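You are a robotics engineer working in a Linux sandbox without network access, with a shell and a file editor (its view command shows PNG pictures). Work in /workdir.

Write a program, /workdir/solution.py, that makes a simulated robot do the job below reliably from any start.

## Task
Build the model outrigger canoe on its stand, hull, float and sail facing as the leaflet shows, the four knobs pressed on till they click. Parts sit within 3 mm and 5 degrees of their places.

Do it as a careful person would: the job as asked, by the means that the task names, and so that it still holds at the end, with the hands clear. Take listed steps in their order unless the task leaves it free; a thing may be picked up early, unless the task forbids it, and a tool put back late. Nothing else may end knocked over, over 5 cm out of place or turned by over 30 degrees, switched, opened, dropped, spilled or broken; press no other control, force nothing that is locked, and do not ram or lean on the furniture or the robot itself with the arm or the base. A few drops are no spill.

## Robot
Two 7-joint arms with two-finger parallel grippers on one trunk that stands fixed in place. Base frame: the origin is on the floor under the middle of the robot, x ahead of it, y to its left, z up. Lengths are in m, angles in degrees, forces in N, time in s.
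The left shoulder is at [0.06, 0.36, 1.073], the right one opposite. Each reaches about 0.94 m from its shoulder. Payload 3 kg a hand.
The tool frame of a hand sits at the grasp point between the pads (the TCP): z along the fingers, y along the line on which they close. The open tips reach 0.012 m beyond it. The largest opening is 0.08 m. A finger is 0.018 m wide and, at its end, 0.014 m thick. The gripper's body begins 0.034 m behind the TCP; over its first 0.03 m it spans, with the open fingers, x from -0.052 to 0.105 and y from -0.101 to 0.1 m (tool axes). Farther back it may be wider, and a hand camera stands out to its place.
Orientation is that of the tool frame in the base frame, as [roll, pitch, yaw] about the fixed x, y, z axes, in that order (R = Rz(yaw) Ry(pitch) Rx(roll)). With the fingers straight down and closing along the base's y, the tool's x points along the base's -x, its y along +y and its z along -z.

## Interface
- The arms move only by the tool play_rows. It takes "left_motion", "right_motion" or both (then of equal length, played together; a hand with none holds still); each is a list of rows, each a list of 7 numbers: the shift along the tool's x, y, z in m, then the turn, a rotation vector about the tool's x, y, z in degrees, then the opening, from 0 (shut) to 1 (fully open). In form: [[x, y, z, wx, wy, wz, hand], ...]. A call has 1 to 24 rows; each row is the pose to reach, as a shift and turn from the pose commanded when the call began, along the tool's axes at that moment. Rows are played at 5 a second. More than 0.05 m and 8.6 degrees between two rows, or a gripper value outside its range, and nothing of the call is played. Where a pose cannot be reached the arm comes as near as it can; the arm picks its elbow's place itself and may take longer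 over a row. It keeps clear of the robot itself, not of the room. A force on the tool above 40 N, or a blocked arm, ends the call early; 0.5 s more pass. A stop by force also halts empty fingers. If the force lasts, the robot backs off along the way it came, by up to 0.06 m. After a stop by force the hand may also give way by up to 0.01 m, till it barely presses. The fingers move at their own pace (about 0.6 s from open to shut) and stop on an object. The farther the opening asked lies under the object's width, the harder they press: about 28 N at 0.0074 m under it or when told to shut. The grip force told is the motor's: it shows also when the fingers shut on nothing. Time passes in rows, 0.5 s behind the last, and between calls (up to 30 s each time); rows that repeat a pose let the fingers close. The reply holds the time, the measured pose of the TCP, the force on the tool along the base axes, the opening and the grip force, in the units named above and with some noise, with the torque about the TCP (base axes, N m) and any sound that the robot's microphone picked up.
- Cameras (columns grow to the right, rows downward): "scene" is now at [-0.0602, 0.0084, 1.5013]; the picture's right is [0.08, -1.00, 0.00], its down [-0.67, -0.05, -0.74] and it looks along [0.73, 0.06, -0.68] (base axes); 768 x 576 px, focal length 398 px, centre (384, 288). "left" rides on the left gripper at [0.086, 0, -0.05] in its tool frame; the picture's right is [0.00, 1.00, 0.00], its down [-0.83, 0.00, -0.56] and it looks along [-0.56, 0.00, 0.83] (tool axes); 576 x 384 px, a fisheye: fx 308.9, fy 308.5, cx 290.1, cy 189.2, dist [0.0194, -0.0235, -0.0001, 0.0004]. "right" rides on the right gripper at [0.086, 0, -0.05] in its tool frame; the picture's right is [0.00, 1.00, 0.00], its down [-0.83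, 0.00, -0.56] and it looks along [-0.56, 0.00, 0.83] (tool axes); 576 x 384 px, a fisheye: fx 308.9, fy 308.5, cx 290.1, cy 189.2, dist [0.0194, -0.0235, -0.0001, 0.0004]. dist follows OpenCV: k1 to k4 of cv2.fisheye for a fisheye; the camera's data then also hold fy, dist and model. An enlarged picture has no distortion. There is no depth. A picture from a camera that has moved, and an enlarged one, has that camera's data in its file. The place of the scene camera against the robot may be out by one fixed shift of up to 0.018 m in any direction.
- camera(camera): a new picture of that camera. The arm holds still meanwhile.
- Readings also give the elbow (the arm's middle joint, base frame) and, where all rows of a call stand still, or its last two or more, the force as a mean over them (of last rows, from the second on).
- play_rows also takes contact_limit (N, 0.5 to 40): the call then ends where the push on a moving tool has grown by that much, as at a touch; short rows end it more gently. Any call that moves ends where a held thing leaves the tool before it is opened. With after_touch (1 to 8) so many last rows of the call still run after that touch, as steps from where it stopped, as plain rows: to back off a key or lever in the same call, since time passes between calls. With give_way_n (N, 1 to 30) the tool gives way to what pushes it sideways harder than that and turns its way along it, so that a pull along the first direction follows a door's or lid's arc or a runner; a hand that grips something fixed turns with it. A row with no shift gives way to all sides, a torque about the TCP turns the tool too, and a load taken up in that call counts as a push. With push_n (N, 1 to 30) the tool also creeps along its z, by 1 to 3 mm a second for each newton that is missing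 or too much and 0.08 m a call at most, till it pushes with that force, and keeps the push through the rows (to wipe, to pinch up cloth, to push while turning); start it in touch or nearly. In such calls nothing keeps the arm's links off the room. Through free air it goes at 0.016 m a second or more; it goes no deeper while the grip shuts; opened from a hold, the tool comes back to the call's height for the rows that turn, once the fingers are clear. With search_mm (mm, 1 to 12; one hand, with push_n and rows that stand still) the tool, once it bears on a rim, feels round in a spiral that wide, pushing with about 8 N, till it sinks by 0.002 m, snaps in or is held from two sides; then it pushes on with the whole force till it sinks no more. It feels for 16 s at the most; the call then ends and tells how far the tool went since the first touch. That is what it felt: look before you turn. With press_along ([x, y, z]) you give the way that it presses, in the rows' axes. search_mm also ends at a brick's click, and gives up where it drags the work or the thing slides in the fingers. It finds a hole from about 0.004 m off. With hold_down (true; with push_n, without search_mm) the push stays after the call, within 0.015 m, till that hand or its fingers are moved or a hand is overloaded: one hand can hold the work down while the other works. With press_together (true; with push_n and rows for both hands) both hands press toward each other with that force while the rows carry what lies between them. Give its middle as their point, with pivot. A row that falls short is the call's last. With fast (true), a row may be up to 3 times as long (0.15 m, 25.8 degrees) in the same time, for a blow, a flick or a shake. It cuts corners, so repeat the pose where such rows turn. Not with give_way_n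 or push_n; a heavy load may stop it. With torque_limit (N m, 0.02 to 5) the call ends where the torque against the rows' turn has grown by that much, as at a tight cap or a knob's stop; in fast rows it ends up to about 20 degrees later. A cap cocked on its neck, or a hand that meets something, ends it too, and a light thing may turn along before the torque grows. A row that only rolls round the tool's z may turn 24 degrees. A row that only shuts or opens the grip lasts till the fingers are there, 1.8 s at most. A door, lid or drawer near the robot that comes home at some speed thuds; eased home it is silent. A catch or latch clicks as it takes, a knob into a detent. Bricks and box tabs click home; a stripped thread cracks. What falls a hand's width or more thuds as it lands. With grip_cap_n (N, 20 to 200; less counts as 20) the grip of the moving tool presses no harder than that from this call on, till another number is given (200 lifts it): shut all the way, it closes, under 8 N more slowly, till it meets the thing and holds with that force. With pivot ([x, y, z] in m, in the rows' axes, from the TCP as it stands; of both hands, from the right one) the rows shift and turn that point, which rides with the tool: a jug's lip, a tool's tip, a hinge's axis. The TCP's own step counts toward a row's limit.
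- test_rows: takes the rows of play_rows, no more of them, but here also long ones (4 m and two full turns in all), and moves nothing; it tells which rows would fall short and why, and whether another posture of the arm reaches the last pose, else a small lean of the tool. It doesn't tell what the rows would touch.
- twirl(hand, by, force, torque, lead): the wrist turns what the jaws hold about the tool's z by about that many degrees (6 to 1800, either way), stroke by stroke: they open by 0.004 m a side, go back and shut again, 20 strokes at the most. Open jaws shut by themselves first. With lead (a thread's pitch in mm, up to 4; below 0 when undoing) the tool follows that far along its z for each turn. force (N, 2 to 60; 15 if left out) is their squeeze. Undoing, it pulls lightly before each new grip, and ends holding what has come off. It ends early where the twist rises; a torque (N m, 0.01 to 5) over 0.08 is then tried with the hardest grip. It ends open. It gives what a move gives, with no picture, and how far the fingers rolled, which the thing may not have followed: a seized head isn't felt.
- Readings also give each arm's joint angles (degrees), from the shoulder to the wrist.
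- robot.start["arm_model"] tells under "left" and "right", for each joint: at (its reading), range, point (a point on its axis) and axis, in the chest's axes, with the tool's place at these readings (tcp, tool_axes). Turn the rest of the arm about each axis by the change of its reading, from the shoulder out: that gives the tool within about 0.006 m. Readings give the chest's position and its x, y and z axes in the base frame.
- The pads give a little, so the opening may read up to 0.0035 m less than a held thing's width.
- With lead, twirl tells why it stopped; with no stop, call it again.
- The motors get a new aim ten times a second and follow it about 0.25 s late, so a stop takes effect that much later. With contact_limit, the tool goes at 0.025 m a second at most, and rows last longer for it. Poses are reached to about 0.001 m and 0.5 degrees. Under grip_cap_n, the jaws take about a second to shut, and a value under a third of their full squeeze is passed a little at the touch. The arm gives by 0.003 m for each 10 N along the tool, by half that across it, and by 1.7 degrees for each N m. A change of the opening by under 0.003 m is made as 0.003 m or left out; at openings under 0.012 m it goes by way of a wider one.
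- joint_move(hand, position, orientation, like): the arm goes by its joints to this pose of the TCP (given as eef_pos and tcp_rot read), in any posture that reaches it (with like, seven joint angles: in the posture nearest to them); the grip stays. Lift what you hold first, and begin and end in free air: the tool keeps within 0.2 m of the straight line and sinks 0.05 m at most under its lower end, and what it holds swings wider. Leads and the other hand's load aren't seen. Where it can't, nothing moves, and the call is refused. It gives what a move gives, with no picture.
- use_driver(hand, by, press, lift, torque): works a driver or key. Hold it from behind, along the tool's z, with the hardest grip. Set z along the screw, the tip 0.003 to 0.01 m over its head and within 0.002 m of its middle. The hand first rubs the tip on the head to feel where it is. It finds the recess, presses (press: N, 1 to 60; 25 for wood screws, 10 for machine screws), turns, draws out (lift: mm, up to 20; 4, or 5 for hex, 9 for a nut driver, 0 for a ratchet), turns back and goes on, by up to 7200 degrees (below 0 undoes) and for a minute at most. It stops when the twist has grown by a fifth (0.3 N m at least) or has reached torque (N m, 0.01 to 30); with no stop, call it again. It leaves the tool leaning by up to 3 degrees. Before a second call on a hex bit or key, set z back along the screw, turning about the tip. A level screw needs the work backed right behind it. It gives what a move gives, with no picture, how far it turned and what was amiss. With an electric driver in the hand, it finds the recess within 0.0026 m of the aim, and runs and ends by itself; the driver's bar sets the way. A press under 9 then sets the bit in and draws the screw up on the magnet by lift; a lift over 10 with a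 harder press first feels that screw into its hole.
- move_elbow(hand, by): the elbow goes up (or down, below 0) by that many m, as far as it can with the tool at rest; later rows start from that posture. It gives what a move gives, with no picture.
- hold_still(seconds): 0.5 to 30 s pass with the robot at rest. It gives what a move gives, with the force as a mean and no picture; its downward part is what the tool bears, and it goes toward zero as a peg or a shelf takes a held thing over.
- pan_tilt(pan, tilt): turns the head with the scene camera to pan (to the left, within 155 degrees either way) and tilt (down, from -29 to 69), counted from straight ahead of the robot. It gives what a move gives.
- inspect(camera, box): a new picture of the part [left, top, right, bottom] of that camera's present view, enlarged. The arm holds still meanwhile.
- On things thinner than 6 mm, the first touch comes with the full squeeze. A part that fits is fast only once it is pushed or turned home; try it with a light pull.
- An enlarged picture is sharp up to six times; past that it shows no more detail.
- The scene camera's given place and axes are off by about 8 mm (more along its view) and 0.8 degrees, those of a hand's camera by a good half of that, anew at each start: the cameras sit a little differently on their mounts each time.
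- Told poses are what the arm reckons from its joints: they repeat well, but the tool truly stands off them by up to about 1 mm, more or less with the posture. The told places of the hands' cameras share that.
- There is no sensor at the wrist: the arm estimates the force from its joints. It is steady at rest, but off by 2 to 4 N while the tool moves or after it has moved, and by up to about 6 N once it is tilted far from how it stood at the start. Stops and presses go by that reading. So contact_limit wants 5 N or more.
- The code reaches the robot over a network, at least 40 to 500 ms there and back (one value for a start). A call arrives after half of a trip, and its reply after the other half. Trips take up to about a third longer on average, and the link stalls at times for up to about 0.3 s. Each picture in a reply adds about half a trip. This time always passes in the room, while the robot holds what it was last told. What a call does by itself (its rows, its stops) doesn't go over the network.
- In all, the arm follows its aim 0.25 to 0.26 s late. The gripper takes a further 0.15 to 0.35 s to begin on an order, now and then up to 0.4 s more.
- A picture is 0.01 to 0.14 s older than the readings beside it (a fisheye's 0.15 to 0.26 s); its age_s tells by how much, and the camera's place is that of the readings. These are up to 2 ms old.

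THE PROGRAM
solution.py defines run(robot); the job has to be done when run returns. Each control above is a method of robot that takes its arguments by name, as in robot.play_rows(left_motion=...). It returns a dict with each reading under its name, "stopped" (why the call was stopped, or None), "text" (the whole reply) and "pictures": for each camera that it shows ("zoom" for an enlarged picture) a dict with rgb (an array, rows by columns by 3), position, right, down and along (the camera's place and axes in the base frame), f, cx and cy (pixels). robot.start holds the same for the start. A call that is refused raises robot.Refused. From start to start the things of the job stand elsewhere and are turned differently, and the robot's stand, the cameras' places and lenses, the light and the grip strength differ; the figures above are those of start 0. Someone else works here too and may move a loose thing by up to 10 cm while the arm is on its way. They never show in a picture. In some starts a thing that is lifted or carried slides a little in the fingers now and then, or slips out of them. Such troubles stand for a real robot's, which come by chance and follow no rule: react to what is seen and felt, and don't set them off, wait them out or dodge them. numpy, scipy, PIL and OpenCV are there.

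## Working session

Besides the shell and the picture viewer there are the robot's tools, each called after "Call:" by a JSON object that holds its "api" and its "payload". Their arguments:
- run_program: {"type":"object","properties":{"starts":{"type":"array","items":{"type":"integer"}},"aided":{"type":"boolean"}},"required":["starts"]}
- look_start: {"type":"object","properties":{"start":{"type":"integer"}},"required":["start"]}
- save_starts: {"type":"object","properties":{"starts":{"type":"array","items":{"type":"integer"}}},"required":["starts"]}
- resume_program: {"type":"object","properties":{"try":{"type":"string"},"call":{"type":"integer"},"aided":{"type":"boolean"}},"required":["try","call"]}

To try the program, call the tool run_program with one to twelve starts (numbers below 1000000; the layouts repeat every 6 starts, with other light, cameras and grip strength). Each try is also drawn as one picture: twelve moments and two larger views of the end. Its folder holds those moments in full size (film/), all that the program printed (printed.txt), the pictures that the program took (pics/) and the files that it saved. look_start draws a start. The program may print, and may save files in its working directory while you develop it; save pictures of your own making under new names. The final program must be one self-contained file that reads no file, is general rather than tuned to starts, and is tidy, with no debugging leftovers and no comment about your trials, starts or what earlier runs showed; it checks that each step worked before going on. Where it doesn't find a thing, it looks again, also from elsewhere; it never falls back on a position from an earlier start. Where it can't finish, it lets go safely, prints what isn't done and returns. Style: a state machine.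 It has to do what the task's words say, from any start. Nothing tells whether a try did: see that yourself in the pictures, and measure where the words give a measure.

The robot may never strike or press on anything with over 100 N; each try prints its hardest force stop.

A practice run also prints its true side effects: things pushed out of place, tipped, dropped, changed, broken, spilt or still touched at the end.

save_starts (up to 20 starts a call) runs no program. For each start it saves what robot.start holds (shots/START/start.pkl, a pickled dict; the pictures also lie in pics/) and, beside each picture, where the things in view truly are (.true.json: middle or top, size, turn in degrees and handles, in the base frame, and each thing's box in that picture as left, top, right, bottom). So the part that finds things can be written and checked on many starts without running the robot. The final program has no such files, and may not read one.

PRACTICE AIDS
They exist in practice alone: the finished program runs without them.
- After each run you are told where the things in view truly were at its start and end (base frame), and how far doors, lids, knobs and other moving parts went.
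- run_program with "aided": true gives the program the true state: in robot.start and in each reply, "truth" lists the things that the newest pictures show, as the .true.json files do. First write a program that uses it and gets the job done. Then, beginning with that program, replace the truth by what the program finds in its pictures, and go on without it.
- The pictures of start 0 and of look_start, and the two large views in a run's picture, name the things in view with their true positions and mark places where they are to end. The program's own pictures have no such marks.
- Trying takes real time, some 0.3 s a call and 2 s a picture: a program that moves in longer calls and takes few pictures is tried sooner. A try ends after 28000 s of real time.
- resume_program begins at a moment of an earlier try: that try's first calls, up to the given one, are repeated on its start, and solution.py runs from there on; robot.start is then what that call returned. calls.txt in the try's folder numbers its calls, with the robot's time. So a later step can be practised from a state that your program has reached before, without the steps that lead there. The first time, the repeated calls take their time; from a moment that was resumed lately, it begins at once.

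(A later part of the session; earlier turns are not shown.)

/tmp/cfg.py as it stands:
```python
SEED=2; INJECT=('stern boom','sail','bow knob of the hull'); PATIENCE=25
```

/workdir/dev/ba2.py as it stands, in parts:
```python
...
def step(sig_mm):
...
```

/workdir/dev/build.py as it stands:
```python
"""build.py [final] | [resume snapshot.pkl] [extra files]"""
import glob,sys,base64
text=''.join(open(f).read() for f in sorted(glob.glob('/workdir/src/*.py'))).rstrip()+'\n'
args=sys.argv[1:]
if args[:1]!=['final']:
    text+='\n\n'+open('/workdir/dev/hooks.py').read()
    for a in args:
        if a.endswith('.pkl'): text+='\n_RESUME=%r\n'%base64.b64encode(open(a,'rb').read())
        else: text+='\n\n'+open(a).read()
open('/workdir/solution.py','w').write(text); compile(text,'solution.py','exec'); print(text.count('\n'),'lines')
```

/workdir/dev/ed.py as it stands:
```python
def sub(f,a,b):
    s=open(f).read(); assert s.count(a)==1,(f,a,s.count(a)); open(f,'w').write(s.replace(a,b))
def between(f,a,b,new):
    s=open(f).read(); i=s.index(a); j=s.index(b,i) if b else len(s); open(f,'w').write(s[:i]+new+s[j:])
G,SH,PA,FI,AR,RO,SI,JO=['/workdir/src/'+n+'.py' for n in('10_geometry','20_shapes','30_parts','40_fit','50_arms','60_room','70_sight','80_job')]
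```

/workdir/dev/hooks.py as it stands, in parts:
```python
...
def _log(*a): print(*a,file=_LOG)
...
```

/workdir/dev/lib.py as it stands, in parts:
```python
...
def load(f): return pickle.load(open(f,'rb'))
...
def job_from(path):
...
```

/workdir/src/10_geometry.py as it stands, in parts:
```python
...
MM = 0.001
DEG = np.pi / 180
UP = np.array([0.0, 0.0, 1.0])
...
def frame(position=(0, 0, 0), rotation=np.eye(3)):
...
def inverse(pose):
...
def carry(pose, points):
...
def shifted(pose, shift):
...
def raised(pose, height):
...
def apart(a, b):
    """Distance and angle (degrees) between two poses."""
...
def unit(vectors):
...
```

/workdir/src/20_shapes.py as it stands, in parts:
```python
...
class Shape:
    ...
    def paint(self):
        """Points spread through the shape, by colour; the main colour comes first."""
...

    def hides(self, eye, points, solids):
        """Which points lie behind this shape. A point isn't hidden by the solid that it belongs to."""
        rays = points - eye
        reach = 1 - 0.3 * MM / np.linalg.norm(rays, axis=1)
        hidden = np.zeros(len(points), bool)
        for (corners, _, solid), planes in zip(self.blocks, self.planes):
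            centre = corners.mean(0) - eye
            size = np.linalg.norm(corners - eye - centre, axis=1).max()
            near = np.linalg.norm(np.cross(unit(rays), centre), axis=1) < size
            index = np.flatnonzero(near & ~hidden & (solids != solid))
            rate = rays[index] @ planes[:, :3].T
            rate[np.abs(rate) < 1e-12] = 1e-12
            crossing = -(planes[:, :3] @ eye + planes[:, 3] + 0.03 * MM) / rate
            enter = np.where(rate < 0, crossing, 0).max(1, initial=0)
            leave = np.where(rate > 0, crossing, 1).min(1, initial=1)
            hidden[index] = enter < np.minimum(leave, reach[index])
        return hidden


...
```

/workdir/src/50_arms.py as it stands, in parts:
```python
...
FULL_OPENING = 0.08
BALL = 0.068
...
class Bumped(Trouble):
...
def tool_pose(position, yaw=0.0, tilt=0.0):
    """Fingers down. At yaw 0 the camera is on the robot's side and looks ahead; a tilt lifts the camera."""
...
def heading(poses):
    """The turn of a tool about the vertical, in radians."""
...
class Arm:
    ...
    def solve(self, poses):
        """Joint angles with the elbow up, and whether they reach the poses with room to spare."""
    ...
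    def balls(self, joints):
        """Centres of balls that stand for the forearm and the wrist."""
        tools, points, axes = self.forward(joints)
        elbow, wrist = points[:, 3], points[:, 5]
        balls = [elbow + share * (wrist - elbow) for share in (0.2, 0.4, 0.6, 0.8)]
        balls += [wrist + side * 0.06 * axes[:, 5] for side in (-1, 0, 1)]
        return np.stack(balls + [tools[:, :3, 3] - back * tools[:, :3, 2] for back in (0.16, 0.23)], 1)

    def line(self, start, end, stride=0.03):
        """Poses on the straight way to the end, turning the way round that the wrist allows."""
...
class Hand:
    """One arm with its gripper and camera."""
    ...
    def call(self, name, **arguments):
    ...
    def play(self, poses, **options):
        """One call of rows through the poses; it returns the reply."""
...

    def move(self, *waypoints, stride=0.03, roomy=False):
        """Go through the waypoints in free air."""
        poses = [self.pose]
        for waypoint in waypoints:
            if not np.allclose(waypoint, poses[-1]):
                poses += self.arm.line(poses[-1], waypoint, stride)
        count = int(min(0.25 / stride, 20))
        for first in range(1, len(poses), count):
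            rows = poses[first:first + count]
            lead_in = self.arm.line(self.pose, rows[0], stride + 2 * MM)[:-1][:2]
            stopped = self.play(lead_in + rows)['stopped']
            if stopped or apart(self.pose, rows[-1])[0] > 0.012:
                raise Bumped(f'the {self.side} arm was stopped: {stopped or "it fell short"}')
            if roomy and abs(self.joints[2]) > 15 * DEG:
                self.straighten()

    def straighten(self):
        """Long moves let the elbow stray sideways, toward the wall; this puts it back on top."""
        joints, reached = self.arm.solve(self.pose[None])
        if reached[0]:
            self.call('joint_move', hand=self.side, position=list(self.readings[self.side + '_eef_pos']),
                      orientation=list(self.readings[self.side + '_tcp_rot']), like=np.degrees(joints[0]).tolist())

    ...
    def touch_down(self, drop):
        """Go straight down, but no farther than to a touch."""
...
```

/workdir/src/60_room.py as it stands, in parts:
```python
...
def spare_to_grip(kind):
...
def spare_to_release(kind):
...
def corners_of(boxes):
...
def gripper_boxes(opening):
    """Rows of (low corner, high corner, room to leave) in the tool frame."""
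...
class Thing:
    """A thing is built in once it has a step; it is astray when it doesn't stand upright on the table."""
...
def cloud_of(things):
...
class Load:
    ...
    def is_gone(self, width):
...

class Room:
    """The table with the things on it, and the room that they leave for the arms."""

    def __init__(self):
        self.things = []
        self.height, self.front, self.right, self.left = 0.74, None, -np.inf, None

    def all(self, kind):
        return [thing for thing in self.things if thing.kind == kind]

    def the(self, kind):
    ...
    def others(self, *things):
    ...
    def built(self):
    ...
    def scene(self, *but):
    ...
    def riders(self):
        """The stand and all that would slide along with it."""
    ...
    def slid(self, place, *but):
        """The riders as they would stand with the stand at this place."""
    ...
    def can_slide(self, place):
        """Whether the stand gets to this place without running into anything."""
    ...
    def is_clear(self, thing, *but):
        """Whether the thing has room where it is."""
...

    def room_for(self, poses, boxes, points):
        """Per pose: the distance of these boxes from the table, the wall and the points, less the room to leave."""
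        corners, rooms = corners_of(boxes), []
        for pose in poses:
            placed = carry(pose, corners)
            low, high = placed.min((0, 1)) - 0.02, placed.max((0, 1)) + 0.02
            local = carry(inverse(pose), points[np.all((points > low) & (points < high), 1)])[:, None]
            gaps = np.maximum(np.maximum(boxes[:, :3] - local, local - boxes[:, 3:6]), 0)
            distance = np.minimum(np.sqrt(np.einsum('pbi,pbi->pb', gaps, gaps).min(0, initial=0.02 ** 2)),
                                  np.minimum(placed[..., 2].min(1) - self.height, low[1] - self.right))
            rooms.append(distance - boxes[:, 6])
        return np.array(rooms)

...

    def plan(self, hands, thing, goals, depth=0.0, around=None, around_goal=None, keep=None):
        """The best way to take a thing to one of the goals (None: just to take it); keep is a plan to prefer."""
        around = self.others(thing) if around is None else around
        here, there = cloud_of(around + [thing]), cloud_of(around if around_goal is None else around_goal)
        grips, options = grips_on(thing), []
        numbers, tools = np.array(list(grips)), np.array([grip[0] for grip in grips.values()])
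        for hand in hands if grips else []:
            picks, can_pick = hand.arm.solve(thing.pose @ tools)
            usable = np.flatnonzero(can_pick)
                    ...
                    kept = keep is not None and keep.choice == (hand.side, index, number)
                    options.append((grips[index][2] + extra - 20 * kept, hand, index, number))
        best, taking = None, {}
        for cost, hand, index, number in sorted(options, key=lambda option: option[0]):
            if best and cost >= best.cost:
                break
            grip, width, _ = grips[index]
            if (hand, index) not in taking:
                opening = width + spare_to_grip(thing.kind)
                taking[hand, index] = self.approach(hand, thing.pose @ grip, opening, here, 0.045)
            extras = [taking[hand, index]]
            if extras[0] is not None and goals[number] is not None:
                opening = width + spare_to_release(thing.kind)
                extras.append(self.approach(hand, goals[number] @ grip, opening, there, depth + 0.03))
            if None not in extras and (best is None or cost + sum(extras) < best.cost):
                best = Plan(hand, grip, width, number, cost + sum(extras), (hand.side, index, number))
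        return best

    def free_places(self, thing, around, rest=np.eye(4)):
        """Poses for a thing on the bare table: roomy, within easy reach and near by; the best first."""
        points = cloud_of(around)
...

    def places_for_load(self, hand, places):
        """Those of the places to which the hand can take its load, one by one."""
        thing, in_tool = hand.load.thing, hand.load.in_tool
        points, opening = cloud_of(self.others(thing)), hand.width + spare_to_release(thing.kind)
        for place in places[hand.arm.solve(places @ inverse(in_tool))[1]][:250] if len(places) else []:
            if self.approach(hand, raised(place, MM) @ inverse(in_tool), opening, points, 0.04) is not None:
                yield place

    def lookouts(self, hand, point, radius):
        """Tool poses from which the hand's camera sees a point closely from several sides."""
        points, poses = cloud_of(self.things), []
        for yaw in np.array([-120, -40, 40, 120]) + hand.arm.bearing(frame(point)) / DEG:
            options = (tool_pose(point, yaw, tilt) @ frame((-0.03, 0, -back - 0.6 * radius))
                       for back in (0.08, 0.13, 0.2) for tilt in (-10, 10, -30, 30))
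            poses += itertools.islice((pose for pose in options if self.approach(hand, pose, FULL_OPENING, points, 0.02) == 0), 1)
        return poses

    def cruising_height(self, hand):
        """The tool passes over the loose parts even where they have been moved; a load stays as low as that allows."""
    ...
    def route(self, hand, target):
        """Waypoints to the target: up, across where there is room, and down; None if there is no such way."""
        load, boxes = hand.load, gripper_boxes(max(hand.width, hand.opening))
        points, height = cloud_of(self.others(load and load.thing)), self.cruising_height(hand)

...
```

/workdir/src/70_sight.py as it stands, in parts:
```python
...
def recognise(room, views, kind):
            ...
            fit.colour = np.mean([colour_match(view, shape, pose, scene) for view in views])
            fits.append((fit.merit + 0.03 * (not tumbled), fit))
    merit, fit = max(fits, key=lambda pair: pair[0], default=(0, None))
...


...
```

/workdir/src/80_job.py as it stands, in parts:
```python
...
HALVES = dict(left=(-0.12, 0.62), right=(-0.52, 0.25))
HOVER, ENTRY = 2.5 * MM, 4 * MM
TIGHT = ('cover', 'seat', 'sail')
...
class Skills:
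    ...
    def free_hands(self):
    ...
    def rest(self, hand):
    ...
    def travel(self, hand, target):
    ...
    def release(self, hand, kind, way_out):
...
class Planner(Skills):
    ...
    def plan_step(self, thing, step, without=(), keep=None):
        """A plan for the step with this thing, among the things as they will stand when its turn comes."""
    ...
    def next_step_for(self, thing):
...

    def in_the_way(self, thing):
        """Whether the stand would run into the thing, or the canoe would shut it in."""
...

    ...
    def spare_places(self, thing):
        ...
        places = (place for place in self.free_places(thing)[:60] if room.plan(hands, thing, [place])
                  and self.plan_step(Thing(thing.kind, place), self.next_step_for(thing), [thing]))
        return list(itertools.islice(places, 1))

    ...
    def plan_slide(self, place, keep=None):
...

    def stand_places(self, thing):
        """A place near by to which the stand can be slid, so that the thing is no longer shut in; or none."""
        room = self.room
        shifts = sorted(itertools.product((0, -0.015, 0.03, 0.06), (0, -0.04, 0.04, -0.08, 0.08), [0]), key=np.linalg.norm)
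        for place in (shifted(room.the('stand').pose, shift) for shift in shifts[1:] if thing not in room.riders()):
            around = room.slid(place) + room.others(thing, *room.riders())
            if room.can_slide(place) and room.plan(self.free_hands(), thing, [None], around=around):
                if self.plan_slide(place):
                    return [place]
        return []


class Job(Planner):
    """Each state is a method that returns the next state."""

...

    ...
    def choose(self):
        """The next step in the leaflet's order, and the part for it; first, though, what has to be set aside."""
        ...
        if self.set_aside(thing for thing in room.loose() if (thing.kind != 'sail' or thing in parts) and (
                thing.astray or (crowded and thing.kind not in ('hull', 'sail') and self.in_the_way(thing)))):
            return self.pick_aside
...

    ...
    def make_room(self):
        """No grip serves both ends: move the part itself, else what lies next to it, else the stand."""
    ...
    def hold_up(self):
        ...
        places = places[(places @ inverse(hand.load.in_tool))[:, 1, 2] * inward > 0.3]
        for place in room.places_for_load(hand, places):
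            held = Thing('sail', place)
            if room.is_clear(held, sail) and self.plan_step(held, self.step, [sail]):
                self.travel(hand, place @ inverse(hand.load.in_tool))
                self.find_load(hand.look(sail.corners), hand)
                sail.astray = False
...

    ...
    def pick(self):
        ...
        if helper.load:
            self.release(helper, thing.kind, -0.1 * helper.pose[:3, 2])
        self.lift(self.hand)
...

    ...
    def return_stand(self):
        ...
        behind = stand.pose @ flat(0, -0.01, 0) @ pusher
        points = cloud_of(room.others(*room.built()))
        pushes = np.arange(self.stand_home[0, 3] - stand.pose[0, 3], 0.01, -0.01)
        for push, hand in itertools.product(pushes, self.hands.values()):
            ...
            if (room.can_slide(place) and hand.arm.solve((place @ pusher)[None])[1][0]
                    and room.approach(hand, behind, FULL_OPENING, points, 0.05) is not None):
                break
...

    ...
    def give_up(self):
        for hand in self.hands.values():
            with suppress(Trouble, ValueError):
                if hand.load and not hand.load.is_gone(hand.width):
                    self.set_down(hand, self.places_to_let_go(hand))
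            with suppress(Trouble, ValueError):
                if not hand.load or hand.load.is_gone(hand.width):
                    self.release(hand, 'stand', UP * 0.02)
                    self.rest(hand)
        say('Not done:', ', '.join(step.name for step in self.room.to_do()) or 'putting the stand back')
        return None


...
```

```bash
cd /workdir && cp -r src dev/src_v3 && cat > /tmp/e.py <<'E'
exec(open('/workdir/dev/ed.py').read())
# shapes: containment
sub(SH,'''    def hides(self, eye, points, solids):''','''    def contains(self, points):
        return np.any([np.all(points @ planes[:, :3].T + planes[:, 3] < 0, 1) for planes in self.planes], 0)

    def hides(self, eye, points, solids):''')
# arms: chunks and backing off
between(AR,'''    def move(self, *waypoints''','''    def straighten(self):''','''    def move(self, *waypoints, stride=0.03, roomy=False):
        """Go through the waypoints in free air; where the arm is stopped, it goes back a little."""
        poses = [self.pose]
        for waypoint in waypoints:
            if not np.allclose(waypoint, poses[-1]):
                poses += self.arm.line(poses[-1], waypoint, stride)
        while len(poses) > 1:
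            swung = [pose[:3, 2] @ poses[0][:3, 2] < np.cos(20 * DEG) for pose in poses[:int(min(0.25 / stride, 20))]]
            last = min((swung + [True]).index(True), len(poses) - 1)
            lead_in = self.arm.line(self.pose, poses[1], stride + 2 * MM)[:-1][:2]
            stopped = self.play(lead_in + poses[1:last + 1])['stopped']
            if stopped or apart(self.pose, poses[last])[0] > 0.012:
                reached = np.argmin([np.abs(pose - self.pose).sum() for pose in poses[:last + 1]])
                self.play(self.arm.line(self.pose, poses[max(reached - 3, 0)], stride)[:6])
                raise Bumped(f'the {self.side} arm was stopped: {stopped or "it fell short"}')
            if roomy and abs(self.joints[2]) > 15 * DEG:
                self.straighten()
            poses = poses[last:]

''')
sub(AR,'''for share in (0.2, 0.4, 0.6, 0.8)]
        balls +=''','''for share in (0, 0.2, 0.4, 0.6, 0.8)]
        balls +=''')
sub(AR,'stand for the forearm and the wrist','stand for the elbow, the forearm and the wrist')
# room: clearance class
sub(RO,'''class Room:
''','''class Clearance:
    """The room that the table, the wall and some points leave for one hand at one opening, with or without a load."""

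    def __init__(self, room, hand, opening, points, load=None):
        self.room, self.arm, self.boxes, self.points, self.load = room, hand.arm, gripper_boxes(opening), points, load

    def gaps(self, poses, boxes):
        """Per pose and box: its distance from the nearest obstacle, less the room to leave."""
        corners, gaps = corners_of(boxes), []
        for pose in poses:
            placed = carry(pose, corners)
            low, high = placed.min((0, 1)) - 0.02, placed.max((0, 1)) + 0.02
            local = carry(inverse(pose), self.points[np.all((self.points > low) & (self.points < high), 1)])[:, None]
            outside = np.maximum(np.maximum(boxes[:, :3] - local, local - boxes[:, 3:6]), 0)
            to_points = np.sqrt(np.einsum('pbi,pbi->pb', outside, outside).min(0, initial=0.02 ** 2))
            to_room = np.minimum(placed[..., 2].min(1) - self.room.height, low[1] - self.room.right)
            gaps.append(np.minimum(to_points, to_room) - boxes[:, 6])
        return np.array(gaps)

    def arm_fits(self, poses):
        joints, reached = self.arm.solve(np.array(poses))
        balls = self.arm.balls(joints)
        _, right, bottom = balls.min((0, 1)) - BALL
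        if not reached.all() or bottom < self.room.height or right < self.room.right + 0.015:
            return False
        tall = cKDTree(np.r_[self.points[self.points[:, 2] > bottom], [(9, 9, 9)]])
        return tall.query(balls, distance_upper_bound=0.1)[0].min() > BALL

    def approach(self, pose, height):
        """What it costs to come straight down on this pose; None where the arm can't."""
        poses = [raised(pose, rise) for rise in np.linspace(0, height, 4)]
        gaps = self.gaps(poses, self.boxes)
        if gaps.min() < 0 or not self.arm_fits(poses):
            return None
        return 2 * max(0, 1 - gaps[:, :6].min() / (8 * MM))

    def is_free(self, way, margin):
        poses = way[:1] + [pose for a, b in zip(way, way[1:]) for pose in self.arm.line(a, b, 0.02)]
        if self.gaps(poses, self.boxes).min() < margin:
            return False
        if self.load and margin > 0:
            shape = self.load.thing.shape
            if self.gaps(np.array(poses) @ self.load.in_tool, np.r_[shape.low, shape.high, 0][None]).min() < margin:
                return False
        return self.arm_fits(poses[1:])

    def exits(self, end):
        """Pairs of poses by which the hand gets into the open: straight up, then perhaps back or upright."""
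        for rise in (0, 0.02, 0.04, 0.065, 0.095, 0.14, 0.2, 0.27):
            top = raised(end, rise)
            if rise and not self.is_free([raised(end, 0.01), top], -2 * MM):
                return
            onward = [top] + [shifted(top, (-pull, 0, pull / 2)) for pull in (0.08, 0.2) if top[0, 3] - pull > 0.4]
            if top[2, 2] > -0.95:
                onward.append(tool_pose(top[:3, 3] + UP * 0.08, heading(top) / DEG))
            yield from ([top, pose] for pose in onward if self.is_free([top, pose], 0.008))

    def access(self, pose, height):
        """Like approach, but the hand also has to get from there to above the loose parts."""
        cost, exits = self.approach(pose, height), self.exits(raised(pose, height))
        return cost if cost is not None and any(way[1][2, 3] > self.room.height + 0.12 for way in exits) else None


class Room:
''')
between(RO,'''    def room_for(self, poses, boxes, points):''','''    def plan(self, hands''','''    def overlaps(self, thing):
        """Whether a good share of the thing would be inside another one."""
        points = carry(thing.pose, thing.shape.paint[0][1])
        return any(shape.contains(carry(inverse(pose), points)).mean() > 0.25 for shape, pose in self.scene(thing))

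''')
sub(RO,'''                opening = width + spare_to_grip(thing.kind)
                taking[hand, index] = self.approach(hand, thing.pose @ grip, opening, here, 0.045)
''','''                clearance = Clearance(self, hand, width + spare_to_grip(thing.kind), here)
                taking[hand, index] = clearance.access(thing.pose @ grip, 0.045)
''')
sub(RO,'''                opening = width + spare_to_release(thing.kind)
                extras.append(self.approach(hand, goals[number] @ grip, opening, there, depth + 0.03))
''','''                clearance = Clearance(self, hand, width + spare_to_release(thing.kind), there)
                extras.append(clearance.access(goals[number] @ grip, depth + 0.03))
''')
sub(RO,'''        points, opening = cloud_of(self.others(thing)), hand.width + spare_to_release(thing.kind)
''','''        clearance = Clearance(self, hand, hand.width + spare_to_release(thing.kind), cloud_of(self.others(thing)))
''')
sub(RO,'''self.approach(hand, raised(place, MM) @ inverse(in_tool), opening, points, 0.04) is not None''','''clearance.approach(raised(place, MM) @ inverse(in_tool), 0.04) is not None''')
sub(RO,'''        points, poses = cloud_of(self.things), []
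''','''        clearance, poses = Clearance(self, hand, FULL_OPENING, cloud_of(self.things)), []
''')
sub(RO,'''self.approach(hand, pose, FULL_OPENING, points, 0.02) == 0''','''clearance.approach(pose, 0.02) == 0''')
s=open(RO).read(); i=s.index('        load, boxes = hand.load, gripper_boxes'); 
s=s[:i]+'''        load, height = hand.load, self.cruising_height(hand)
        clearance = Clearance(self, hand, max(hand.width, hand.opening), cloud_of(self.others(load and load.thing)), load)

        def cost(way):
            places = np.array([pose[:3, 3] for pose in [hand.pose] + way])
            low = np.maximum(0, height - places[2:4, 2]).sum()
            return np.linalg.norm(np.diff(places, axis=0), axis=1).sum() + 15 * low * apart(way[1], way[2])[0]

        pairs = itertools.product(clearance.exits(hand.pose), clearance.exits(target))
        ways = sorted((out + back[::-1] + [target] for out, back in pairs), key=cost)
        return next((way for margin in (0.015, 0.008) for way in ways if clearance.is_free(way[1:3], margin)), None)


'''
open(RO,'w').write(s)
# sight
sub(SI,'''            fits.append((fit.merit + 0.03 * (not tumbled), fit))''','''            if not room.overlaps(Thing(kind, pose)):
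                fits.append((fit.merit + 0.03 * (not tumbled), fit))''')
# job
between(JO,'''    def in_the_way(self, thing):''','''    def free_places(self''','''    def in_the_way(self, thing, pose):
        """Whether the stand would run into the thing at this pose, or the canoe would all but shut it in."""
        track, placed = cloud_of(self.track()), Thing(thing.kind, pose)
        gaps, nearest = cKDTree(track).query(placed.cloud)
        if not 0.012 < gaps.min() < 0.15:
            return gaps.min() < 0.15
        placed.pose = shifted(pose, 6 * MM * unit((track[nearest[gaps.argmin()]] - placed.middle) * (1, 1, 0)))
        return self.plan_step(placed, self.next_step_for(thing), [thing]) is None

''')
sub(JO,'''                  and self.plan_step(Thing(thing.kind, place), self.next_step_for(thing), [thing]))''','''                  and self.plan_step(Thing(thing.kind, place), self.next_step_for(thing), [thing])
                  and not self.in_the_way(thing, place))''')
sub(JO,'self.in_the_way(thing)))):','self.in_the_way(thing, thing.pose)))):')
between(JO,'''    def stand_places(self, thing):''','''class Job(''','''    def stand_places(self, thing):
        """Places near by to which the stand can be slid so that the thing is no longer shut in, the best first."""
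        room, options = self.room, []
        for shift in itertools.product((0, -0.015, 0.03, 0.06), (0, -0.04, 0.04, -0.08, 0.08), [0]):
            place = shifted(room.the('stand').pose, shift)
            if any(shift) and thing not in room.riders() and room.can_slide(place):
                around = room.slid(place) + room.others(thing, *room.riders())
                plan = room.plan(self.free_hands(), thing, [None], around=around)
                options += [(plan.cost + 20 * np.linalg.norm(shift), place)] if plan else []
        return (place for _, place in sorted(options, key=lambda option: option[0]) if self.plan_slide(place))


''')
sub(JO,'''        for place in room.places_for_load(hand, places):
            held = Thing('sail', place)
            if room.is_clear(held, sail) and self.plan_step(held, self.step, [sail]):
                self.travel(hand, place @ inverse(hand.load.in_tool))
''','''        clearance = Clearance(room, hand, hand.width + spare_to_release('sail'), cloud_of(room.others(sail)))
        for place in room.places_for_load(hand, places):
            held, holding = Thing('sail', place), place @ inverse(hand.load.in_tool)
            if (room.is_clear(held, sail) and clearance.is_free([holding, holding @ frame((0, 0, -HANDOVER))], 0)
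                    and self.plan_step(held, self.step, [sail]) and room.route(hand, holding)):
                self.travel(hand, holding)
''')
sub(JO,'-0.1 * helper.pose[:3, 2]','-HANDOVER * helper.pose[:3, 2]')
sub(JO,'HOVER, ENTRY = 2.5 * MM, 4 * MM','HOVER, ENTRY, HANDOVER = 2.5 * MM, 4 * MM, 70 * MM')
sub(JO,"        points = cloud_of(room.others(*room.built()))\n","        points = cloud_of(room.others(*room.built()))\n")
sub(JO,"room.approach(hand, behind, FULL_OPENING, points, 0.05) is not None","Clearance(room, hand, FULL_OPENING, points).approach(behind, 0.05) is not None")
sub(JO,'''            with suppress(Trouble, ValueError):
                if not hand.load or hand.load.is_gone(hand.width):
                    self.release(hand, 'stand', UP * 0.02)
                    self.rest(hand)
''','''            with suppress(Trouble, ValueError):
                for _ in range(10):
                    if hand.load and not hand.load.is_gone(hand.width):
                        hand.touch_down(np.clip(hand.load.thing.corners[:, 2].min() - self.room.height, 0, 0.04))
            with suppress(Trouble, ValueError):
                self.release(hand, 'stand', UP * 0.02)
                self.rest(hand)
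''')
E
python3 /tmp/e.py && python3 dev/build.py final && cat > /tmp/a.py <<'E'
exec(open('/workdir/dev/lib.py').read())
J=job_from('runs/040_start2/s0367_choose.pkl'); t0=time.time()
print(J.choose().__name__); print(J.make_room().__name__,J.place[:3,3],time.time()-t0)
for f in sorted(glob.glob('runs/040_start2/*choose.pkl'))[:4]:
    J=job_from(f); t0=time.time(); r=J.choose(); print(f,r.__name__,J.thing.kind,J.thing.middle,time.time()-t0)
E
export OMP_NUM_THREADS=1 OPENBLAS_NUM_THREADS=1; python3 /tmp/a.py
```

```text
2239 lines
make_room
slide_stand [0.642 0.036 0.74 ] 7.033682584762573
runs/040_start2/s0029_choose.pkl pick_aside float [0.954 0.273 0.772] 3.150601625442505
runs/040_start2/s0060_choose.pkl pick_aside seat [0.651 0.299 0.749] 1.621121883392334
runs/040_start2/s0087_choose.pkl pick_aside seat [0.651 0.299 0.749] 1.6318724155426025
runs/040_start2/s0148_choose.pkl pick float [0.674 0.502 0.772] 0.8023641109466553
```

```bash
cd /workdir && export OMP_NUM_THREADS=1 OPENBLAS_NUM_THREADS=1; (python3 dev/sim.py 0 5 > /tmp/sim1.txt 2>&1; python3 dev/sim.py 100 103 >> /tmp/sim1.txt 2>&1) & (python3 dev/sim.py 0 5 drop=sail,knob,float > /tmp/sim2.txt 2>&1;  python3 dev/sim.py 6 8 drop=sail >> /tmp/sim2.txt 2>&1) ; wait; cat /tmp/sim1.txt /tmp/sim2.txt | cut -c1-420
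```

```text
Still running in the background as job /tmp/bash_jobs.1000/bb99db06b4aa (pid 8957).
```

```bash
cat /tmp/bash_jobs.1000/bb99db06b4aa/stdout
```

```text
0 OK 65 [] slide_stand:
1 OK 89 [] slide_stand:
2 OK 87 [] p_aside:float [l 8/0] p_aside:knob [r 16/0] slide_stand:
3 OK 86 [] slide_stand:
4 OK 67 [] slide_stand:
5 OK 58 [] slide_stand:
100 OK 66 [] slide_stand:
101 OK 81 [] slide_stand:
102 OK 66 [] slide_stand: p_aside:cover [l -8/0]
103 OK 85 [] p_aside:knob [r 0/0] slide_stand:
0 OK 64 [] slide_stand:
1 FAIL 133 ['Trouble: no grip serves the stern knob of the float', 'Not done: stern knob of the float, sail'] slide_stand: <knob lean 90 ON [589. -45.]>
2 OK 104 [] p_aside:float [l 8/0] <float lean 83 [686. 480.]> p_aside:knob [r 16/0] p_aside:float [l -14/0] (let go lean 0 fall 0) <float lean 0 [673. 507.]> slide_stand:
3 OK 85 [] slide_stand:
4 OK 66 [] slide_stand:
5 OK 75 [] slide_stand: <float lean 83 ON [581. 108.]> p_aside:float [l -7/-0] (let go lean 0 fall 1) <float lean 0 [650. 504.]>
6 OK 76 [] slide_stand: <sail lean 90 [775. -56.]> p_aside:sail [r -6/-2] hold_up:
7 OK 85 [] slide_stand:
8 OK 86 [] p_aside:float [l 8/0] p_aside:knob [r 16/0] slide_stand:
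```

```bash
cd /workdir && cat > dev/inject.py <<'E'
# practice only: let the load go on its way, to try the recovery
_RNG=None; _play=Hand.play; _DONE=set()
def _p(self,poses,**o):
    global _RNG
    if _RNG is None: _RNG=np.random.default_rng(SEED+int(abs(self.lens['f'])*1000))
    job=_N['job']; step=job.step
    if self.load and job.state_name in('bring','hold_aside') and step.name not in _DONE and any(w==step.name for w in INJECT) and len(poses)>2 and _RNG.random()<0.5:
        _DONE.add(step.name); k=int(_RNG.integers(2,len(poses)+1)); _play(self,poses[:k],**o)
        op=min(1,(self.width+0.012)/0.08); key=self.side+'_motion'
        self.robot.play_rows(**{key:[[0,0,0,0,0,0,op]]*2}); self.robot.play_rows(**{key:[[0,0,-0.02,0,0,0,op]]*2})
        _log('INJECT',step.name,(self.pose[:3,3]*1e3).round())
        self.call('play_rows',**{key:[[0,0,0,0,0,0,0]]})
    return _play(self,poses,**o)
Hand.play=_p
E
echo "SEED=3; INJECT=('float','sail','stern knob of the hull'); PATIENCE=25" > /tmp/cfg.py; python3 dev/build.py /tmp/cfg.py dev/inject.py
```

```text
2358 lines
```

Call:
{"api": "run_program", "payload": {"starts": [2,3,4,5]}}

```text
start 2: the program ran to its end; ended at 607 s after 374 calls; force stops 0; side effects: cn block was pushed out of place; picture: runs/041_start2/film.png
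truly, at the start (base frame, m): canoe stand middle [0.812, 0.076, 0.751], turned -86.0 degrees; canoe hull middle [0.673, 0.027, 0.772], turned -91.0 degrees; outrigger float middle [0.95, 0.273, 0.772], turned 5.0 degrees; canoe sail middle [0.861, -0.255, 0.859], turned 171.0 degrees; deck cover middle [0.785, 0.361, 0.763], turned 176.0 degrees; canoe seat middle [0.649, 0.298, 0.749], turned -108.0 degrees; cross boom middle [0.805, -0.115, 0.745], turned -2.0 degrees; deck cover middle [0.894, 0.451, 0.763], turned 29.0 degrees; canoe seat middle [0.66, 0.367, 0.749], turned -65.0 degrees; cross boom middle [0.828, -0.168, 0.745], turned 6.0 degrees; boom knob middle [0.623, -0.209, 0.747], turned -152.0 degrees; boom knob middle [0.708, -0.278, 0.747], turned -169.0 degrees; boom knob middle [0.613, -0.061, 0.747], turned -162.0 degrees; boom knob middle [0.672, -0.231, 0.747], turned 158.0 degrees
truly, at the end (base frame, m): canoe stand middle [0.812, 0.076, 0.751], turned -86.0 degrees; canoe hull middle [0.625, -0.251, 0.774], turned -37.0 degrees; outrigger float middle [0.676, 0.476, 0.772], turned 180.0 degrees; canoe sail middle [0.818, -0.347, 0.859], turned -151.0 degrees; deck cover middle [0.785, 0.361, 0.763], turned 176.0 degrees; canoe seat middle [0.575, 0.349, 0.749], turned -85.0 degrees; cross boom middle [0.825, -0.108, 0.745], turned -11.0 degrees; deck cover middle [0.894, 0.451, 0.763], turned 29.0 degrees; canoe seat middle [0.66, 0.367, 0.749], turned -65.0 degrees; cross boom middle [0.858, -0.223, 0.745], turned -10.0 degrees; boom knob middle [0.623, -0.209, 0.747], turned -152.0 degrees; boom knob middle [0.708, -0.278, 0.747], turned -169.0 degrees; boom knob middle [0.625, -0.278, 0.747], turned 164.0 degrees; boom knob middle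 [0.672, -0.231, 0.747], turned 158.0 degrees; mast holder middle [0.763, -0.374, 0.756], turned -151.0 degrees
Trouble: the seat left the left hand
Trouble: the hull left the right hand
Trouble: the left arm was stopped: it fell short
Trouble: the left arm was stopped: it fell short
Trouble: the left arm was stopped: it fell short
Trouble: the left arm was stopped: it fell short
Trouble: the left arm was stopped: it fell short
Not done: hull, float, bow cover, stern cover, bow seat, stern seat, bow boom, stern boom, bow knob of the hull, stern knob of the hull, bow knob of the float, stern knob of the float, sail

start 3: the program ran to its end; ended at 1837 s after 1111 calls; force stops 0; side effects: none; picture: runs/041_start3/film.png
truly, at the start (base frame, m): canoe stand middle [0.808, 0.098, 0.751], turned -98.0 degrees; canoe hull middle [0.662, 0.077, 0.772], turned -91.0 degrees; outrigger float middle [0.843, 0.269, 0.772], turned -2.0 degrees; canoe sail middle [0.89, -0.255, 0.859], turned 152.0 degrees; deck cover middle [0.823, 0.354, 0.763], turned -171.0 degrees; canoe seat middle [0.615, 0.337, 0.749], turned -80.0 degrees; cross boom middle [0.871, -0.083, 0.745], turned 0.0 degrees; deck cover middle [0.722, 0.469, 0.763], turned 18.0 degrees; canoe seat middle [0.825, 0.443, 0.749], turned -130.0 degrees; cross boom middle [0.795, -0.152, 0.745], turned 1.0 degrees; boom knob middle [0.579, -0.171, 0.747], turned -155.0 degrees; boom knob middle [0.742, -0.294, 0.747], turned -170.0 degrees; boom knob middle [0.722, -0.078, 0.747], turned -142.0 degrees; boom knob middle [0.675, -0.149, 0.747], turned 158.0 degrees; mast holder middle [0.836, -0.227, 0.756], turned 152.0 degrees
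truly, at the end (base frame, m): canoe stand middle [0.804, 0.105, 0.751], turned -89.0 degrees; canoe hull middle [0.849, 0.105, 0.789], turned -89.0 degrees; outrigger float middle [0.754, 0.104, 0.789], turned -89.0 degrees; canoe sail middle [0.849, 0.144, 0.889], turned -89.0 degrees; deck cover middle [0.847, 0.253, 0.826], turned 91.0 degrees; canoe seat middle [0.848, 0.19, 0.802], turned 91.0 degrees; cross boom middle [0.801, 0.162, 0.808], turned 1.0 degrees; deck cover middle [0.849, -0.042, 0.826], turned -90.0 degrees; canoe seat middle [0.849, 0.021, 0.802], turned 91.0 degrees; cross boom middle [0.801, 0.048, 0.808], turned 1.0 degrees; boom knob middle [0.849, 0.047, 0.821], turned -137.0 degrees; boom knob middle [0.753, 0.162, 0.821], turned 83.0 degrees; boom knob middle [0.754, 0.046, 0.821], turned 97.0 degrees; boom knob middle [0.848, 0.163, 0.821], turned 92.0 degrees
Trouble: the float left the left hand
Trouble: the float is not seen in the fingers
Trouble: the knob left the right hand
Trouble: the knob is not where it was
Trouble: the sail left the right hand
Trouble: joint_move was refused: it found no way there; nothing moved
The canoe is built.

start 4: the program ran to its end; ended at 1324 s after 702 calls; force stops 0; side effects: none; picture: runs/041_start4/film.png
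truly, at the start (base frame, m): canoe stand middle [0.8, 0.099, 0.751], turned -92.0 degrees; canoe hull middle [0.635, 0.071, 0.772], turned -97.0 degrees; outrigger float middle [0.833, 0.268, 0.772], turned -4.0 degrees; canoe sail middle [0.87, -0.212, 0.859], turned -153.0 degrees; deck cover middle [0.925, 0.349, 0.763], turned 180.0 degrees; canoe seat middle [0.824, 0.335, 0.749], turned -54.0 degrees; cross boom middle [0.776, -0.07, 0.745], turned 0.0 degrees; deck cover middle [0.827, 0.451, 0.763], turned -20.0 degrees; canoe seat middle [0.707, 0.359, 0.749], turned -120.0 degrees; cross boom middle [0.808, -0.151, 0.745], turned 0.0 degrees; boom knob middle [0.677, -0.199, 0.747], turned -176.0 degrees; boom knob middle [0.669, -0.166, 0.747], turned 175.0 degrees; boom knob middle [0.733, -0.107, 0.747], turned -155.0 degrees; boom knob middle [0.618, -0.224, 0.747], turned -153.0 degrees; mast holder middle [0.815, -0.24, 0.756], turned -153.0 degrees
truly, at the end (base frame, m): canoe stand middle [0.623, 0.099, 0.751], turned -90.0 degrees; canoe hull middle [0.669, 0.098, 0.789], turned -90.0 degrees; outrigger float middle [0.574, 0.099, 0.789], turned -90.0 degrees; canoe sail middle [0.87, -0.212, 0.859], turned -153.0 degrees; deck cover middle [0.669, 0.246, 0.826], turned 90.0 degrees; canoe seat middle [0.669, 0.013, 0.802], turned -91.0 degrees; cross boom middle [0.621, 0.04, 0.808], turned -180.0 degrees; deck cover middle [0.669, -0.049, 0.826], turned -90.0 degrees; canoe seat middle [0.669, 0.184, 0.802], turned 90.0 degrees; cross boom middle [0.621, 0.156, 0.808], turned 0.0 degrees; boom knob middle [0.669, 0.156, 0.821], turned -178.0 degrees; boom knob middle [0.602, 0.085, 0.765], turned 134.0 degrees; boom knob middle [0.574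, 0.041, 0.821], turned 111.0 degrees; boom knob middle [0.669, 0.04, 0.821], turned -133.0 degrees
Trouble: the float left the left hand
Trouble: the knob left the right hand
Trouble: no grip serves the stern knob of the float
Trouble: no grip serves the stern knob of the float
Trouble: no grip serves the stern knob of the float
Trouble: no grip serves the stern knob of the float
Trouble: no grip serves the stern knob of the float
Trouble: no grip serves the stern knob of the float
Trouble: no grip serves the stern knob of the float
Trouble: no grip serves the stern knob of the float
Trouble: no grip serves the stern knob of the float
Not done: stern knob of the float, sail

start 5: the program ran to its end; ended at 1159 s after 675 calls; force stops 0; side effects: none; picture: runs/041_start5/film.png
truly, at the start (base frame, m): canoe stand middle [0.806, 0.091, 0.751], turned -96.0 degrees; canoe hull middle [0.654, 0.05, 0.772], turned -95.0 degrees; outrigger float middle [0.806, 0.269, 0.772], turned 2.0 degrees; canoe sail middle [0.859, -0.279, 0.859], turned -175.0 degrees; deck cover middle [0.792, 0.344, 0.763], turned 170.0 degrees; canoe seat middle [0.631, 0.345, 0.749], turned -79.0 degrees; cross boom middle [0.801, -0.088, 0.745], turned 0.0 degrees; deck cover middle [0.804, 0.452, 0.763], turned 34.0 degrees; canoe seat middle [0.668, 0.4, 0.749], turned -81.0 degrees; cross boom middle [0.855, -0.143, 0.745], turned 6.0 degrees; boom knob middle [0.755, -0.181, 0.747], turned -156.0 degrees; boom knob middle [0.629, -0.207, 0.747], turned 170.0 degrees; boom knob middle [0.807, -0.208, 0.747], turned -161.0 degrees; boom knob middle [0.673, -0.229, 0.747], turned 167.0 degrees; mast holder middle [0.798, -0.285, 0.756], turned -175.0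 degrees
truly, at the end (base frame, m): canoe stand middle [0.624, 0.09, 0.751], turned -90.0 degrees; canoe hull middle [0.631, 0.089, 0.781], turned -89.0 degrees; outrigger float middle [0.573, 0.091, 0.789], turned -91.0 degrees; canoe sail middle [0.859, -0.279, 0.859], turned -175.0 degrees; deck cover middle [0.575, -0.148, 0.763], turned -90.0 degrees; canoe seat middle [0.631, 0.345, 0.749], turned -79.0 degrees; cross boom middle [0.801, -0.088, 0.745], turned 0.0 degrees; deck cover middle [0.633, -0.344, 0.763], turned 137.0 degrees; canoe seat middle [0.668, 0.4, 0.749], turned -81.0 degrees; cross boom middle [0.855, -0.143, 0.745], turned 6.0 degrees; boom knob middle [0.755, -0.181, 0.747], turned -156.0 degrees; boom knob middle [0.629, -0.207, 0.747], turned 170.0 degrees; boom knob middle [0.807, -0.208, 0.747], turned -161.0 degrees; boom knob middle [0.673, -0.229, 0.747], turned 167.0 degrees
Trouble: the hull left the right hand
Trouble: the float left the left hand
Trouble: the hull is not where it was
Trouble: joint_move was refused: it found no way there; nothing moved
Trouble: joint_move was refused: it found no way there; nothing moved
Trouble: joint_move was refused: it found no way there; nothing moved
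Trouble: the hull is not where it was
Trouble: the hull is not where it was
Trouble: the cover is not where it was
Trouble: the hull is not where it was
Trouble: the hull is not where it was
Not done: bow cover, stern cover, bow seat, stern seat, bow boom, stern boom, bow knob of the hull, stern knob of the hull, bow knob of the float, stern knob of the float, sail
```

```bash
cd /workdir; grep -nE "SAY|DROP|INJECT|RECOGNISE" runs/041_start2/log.txt | cut -c1-150; grep -E "^==" runs/041_start2/log.txt | awk '{printf "%s ", $2}'
```

```text
97:c78 DROP left [575.1 350.9 816.4] stopped in row 10 (left hand): the held thing left the tool; the commanded pose 
98:SAY Trouble: the seat left the left hand
133:   RECOGNISE seat [17, 18, 19, 20] (array([548.6, 372.5, 751. ]), 'lean 75', True)
230:   RECOGNISE seat [30, 31, 32, 33] (array([575. , 349.3, 749.2]), 'lean 0', False)
253:c213 DROP right [656.6 -45.1 860.5] stopped in row 8 (right hand): the held thing left the tool; the commanded pose 
254:SAY Trouble: the hull left the right hand
290:   RECOGNISE hull [39, 40, 41, 42] None
322:   RECOGNISE hull [45, 46, 47, 48] None
353:   RECOGNISE hull [51, 52, 53, 54] (array([705.3,  -9.8, 764.7]), 'lean 76', True)
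412:SAY Trouble: the left arm was stopped: it fell short
416:SAY Trouble: the left arm was stopped: it fell short
420:SAY Trouble: the left arm was stopped: it fell short
424:SAY Trouble: the left arm was stopped: it fell short
428:SAY Trouble: the left arm was stopped: it fell short
436:SAY Not done: hull, float, bow cover, stern cover, bow seat, stern seat, bow boom, stern boom, bow knob of the hull, stern knob of the hull, bow k
calibrate survey choose pick_aside put_down choose pick_aside put_down recover review choose pick_aside put_down choose pick_aside put_down choose pick hold_aside recover review choose pick_aside put_down recover recover recover recover give_up 
```

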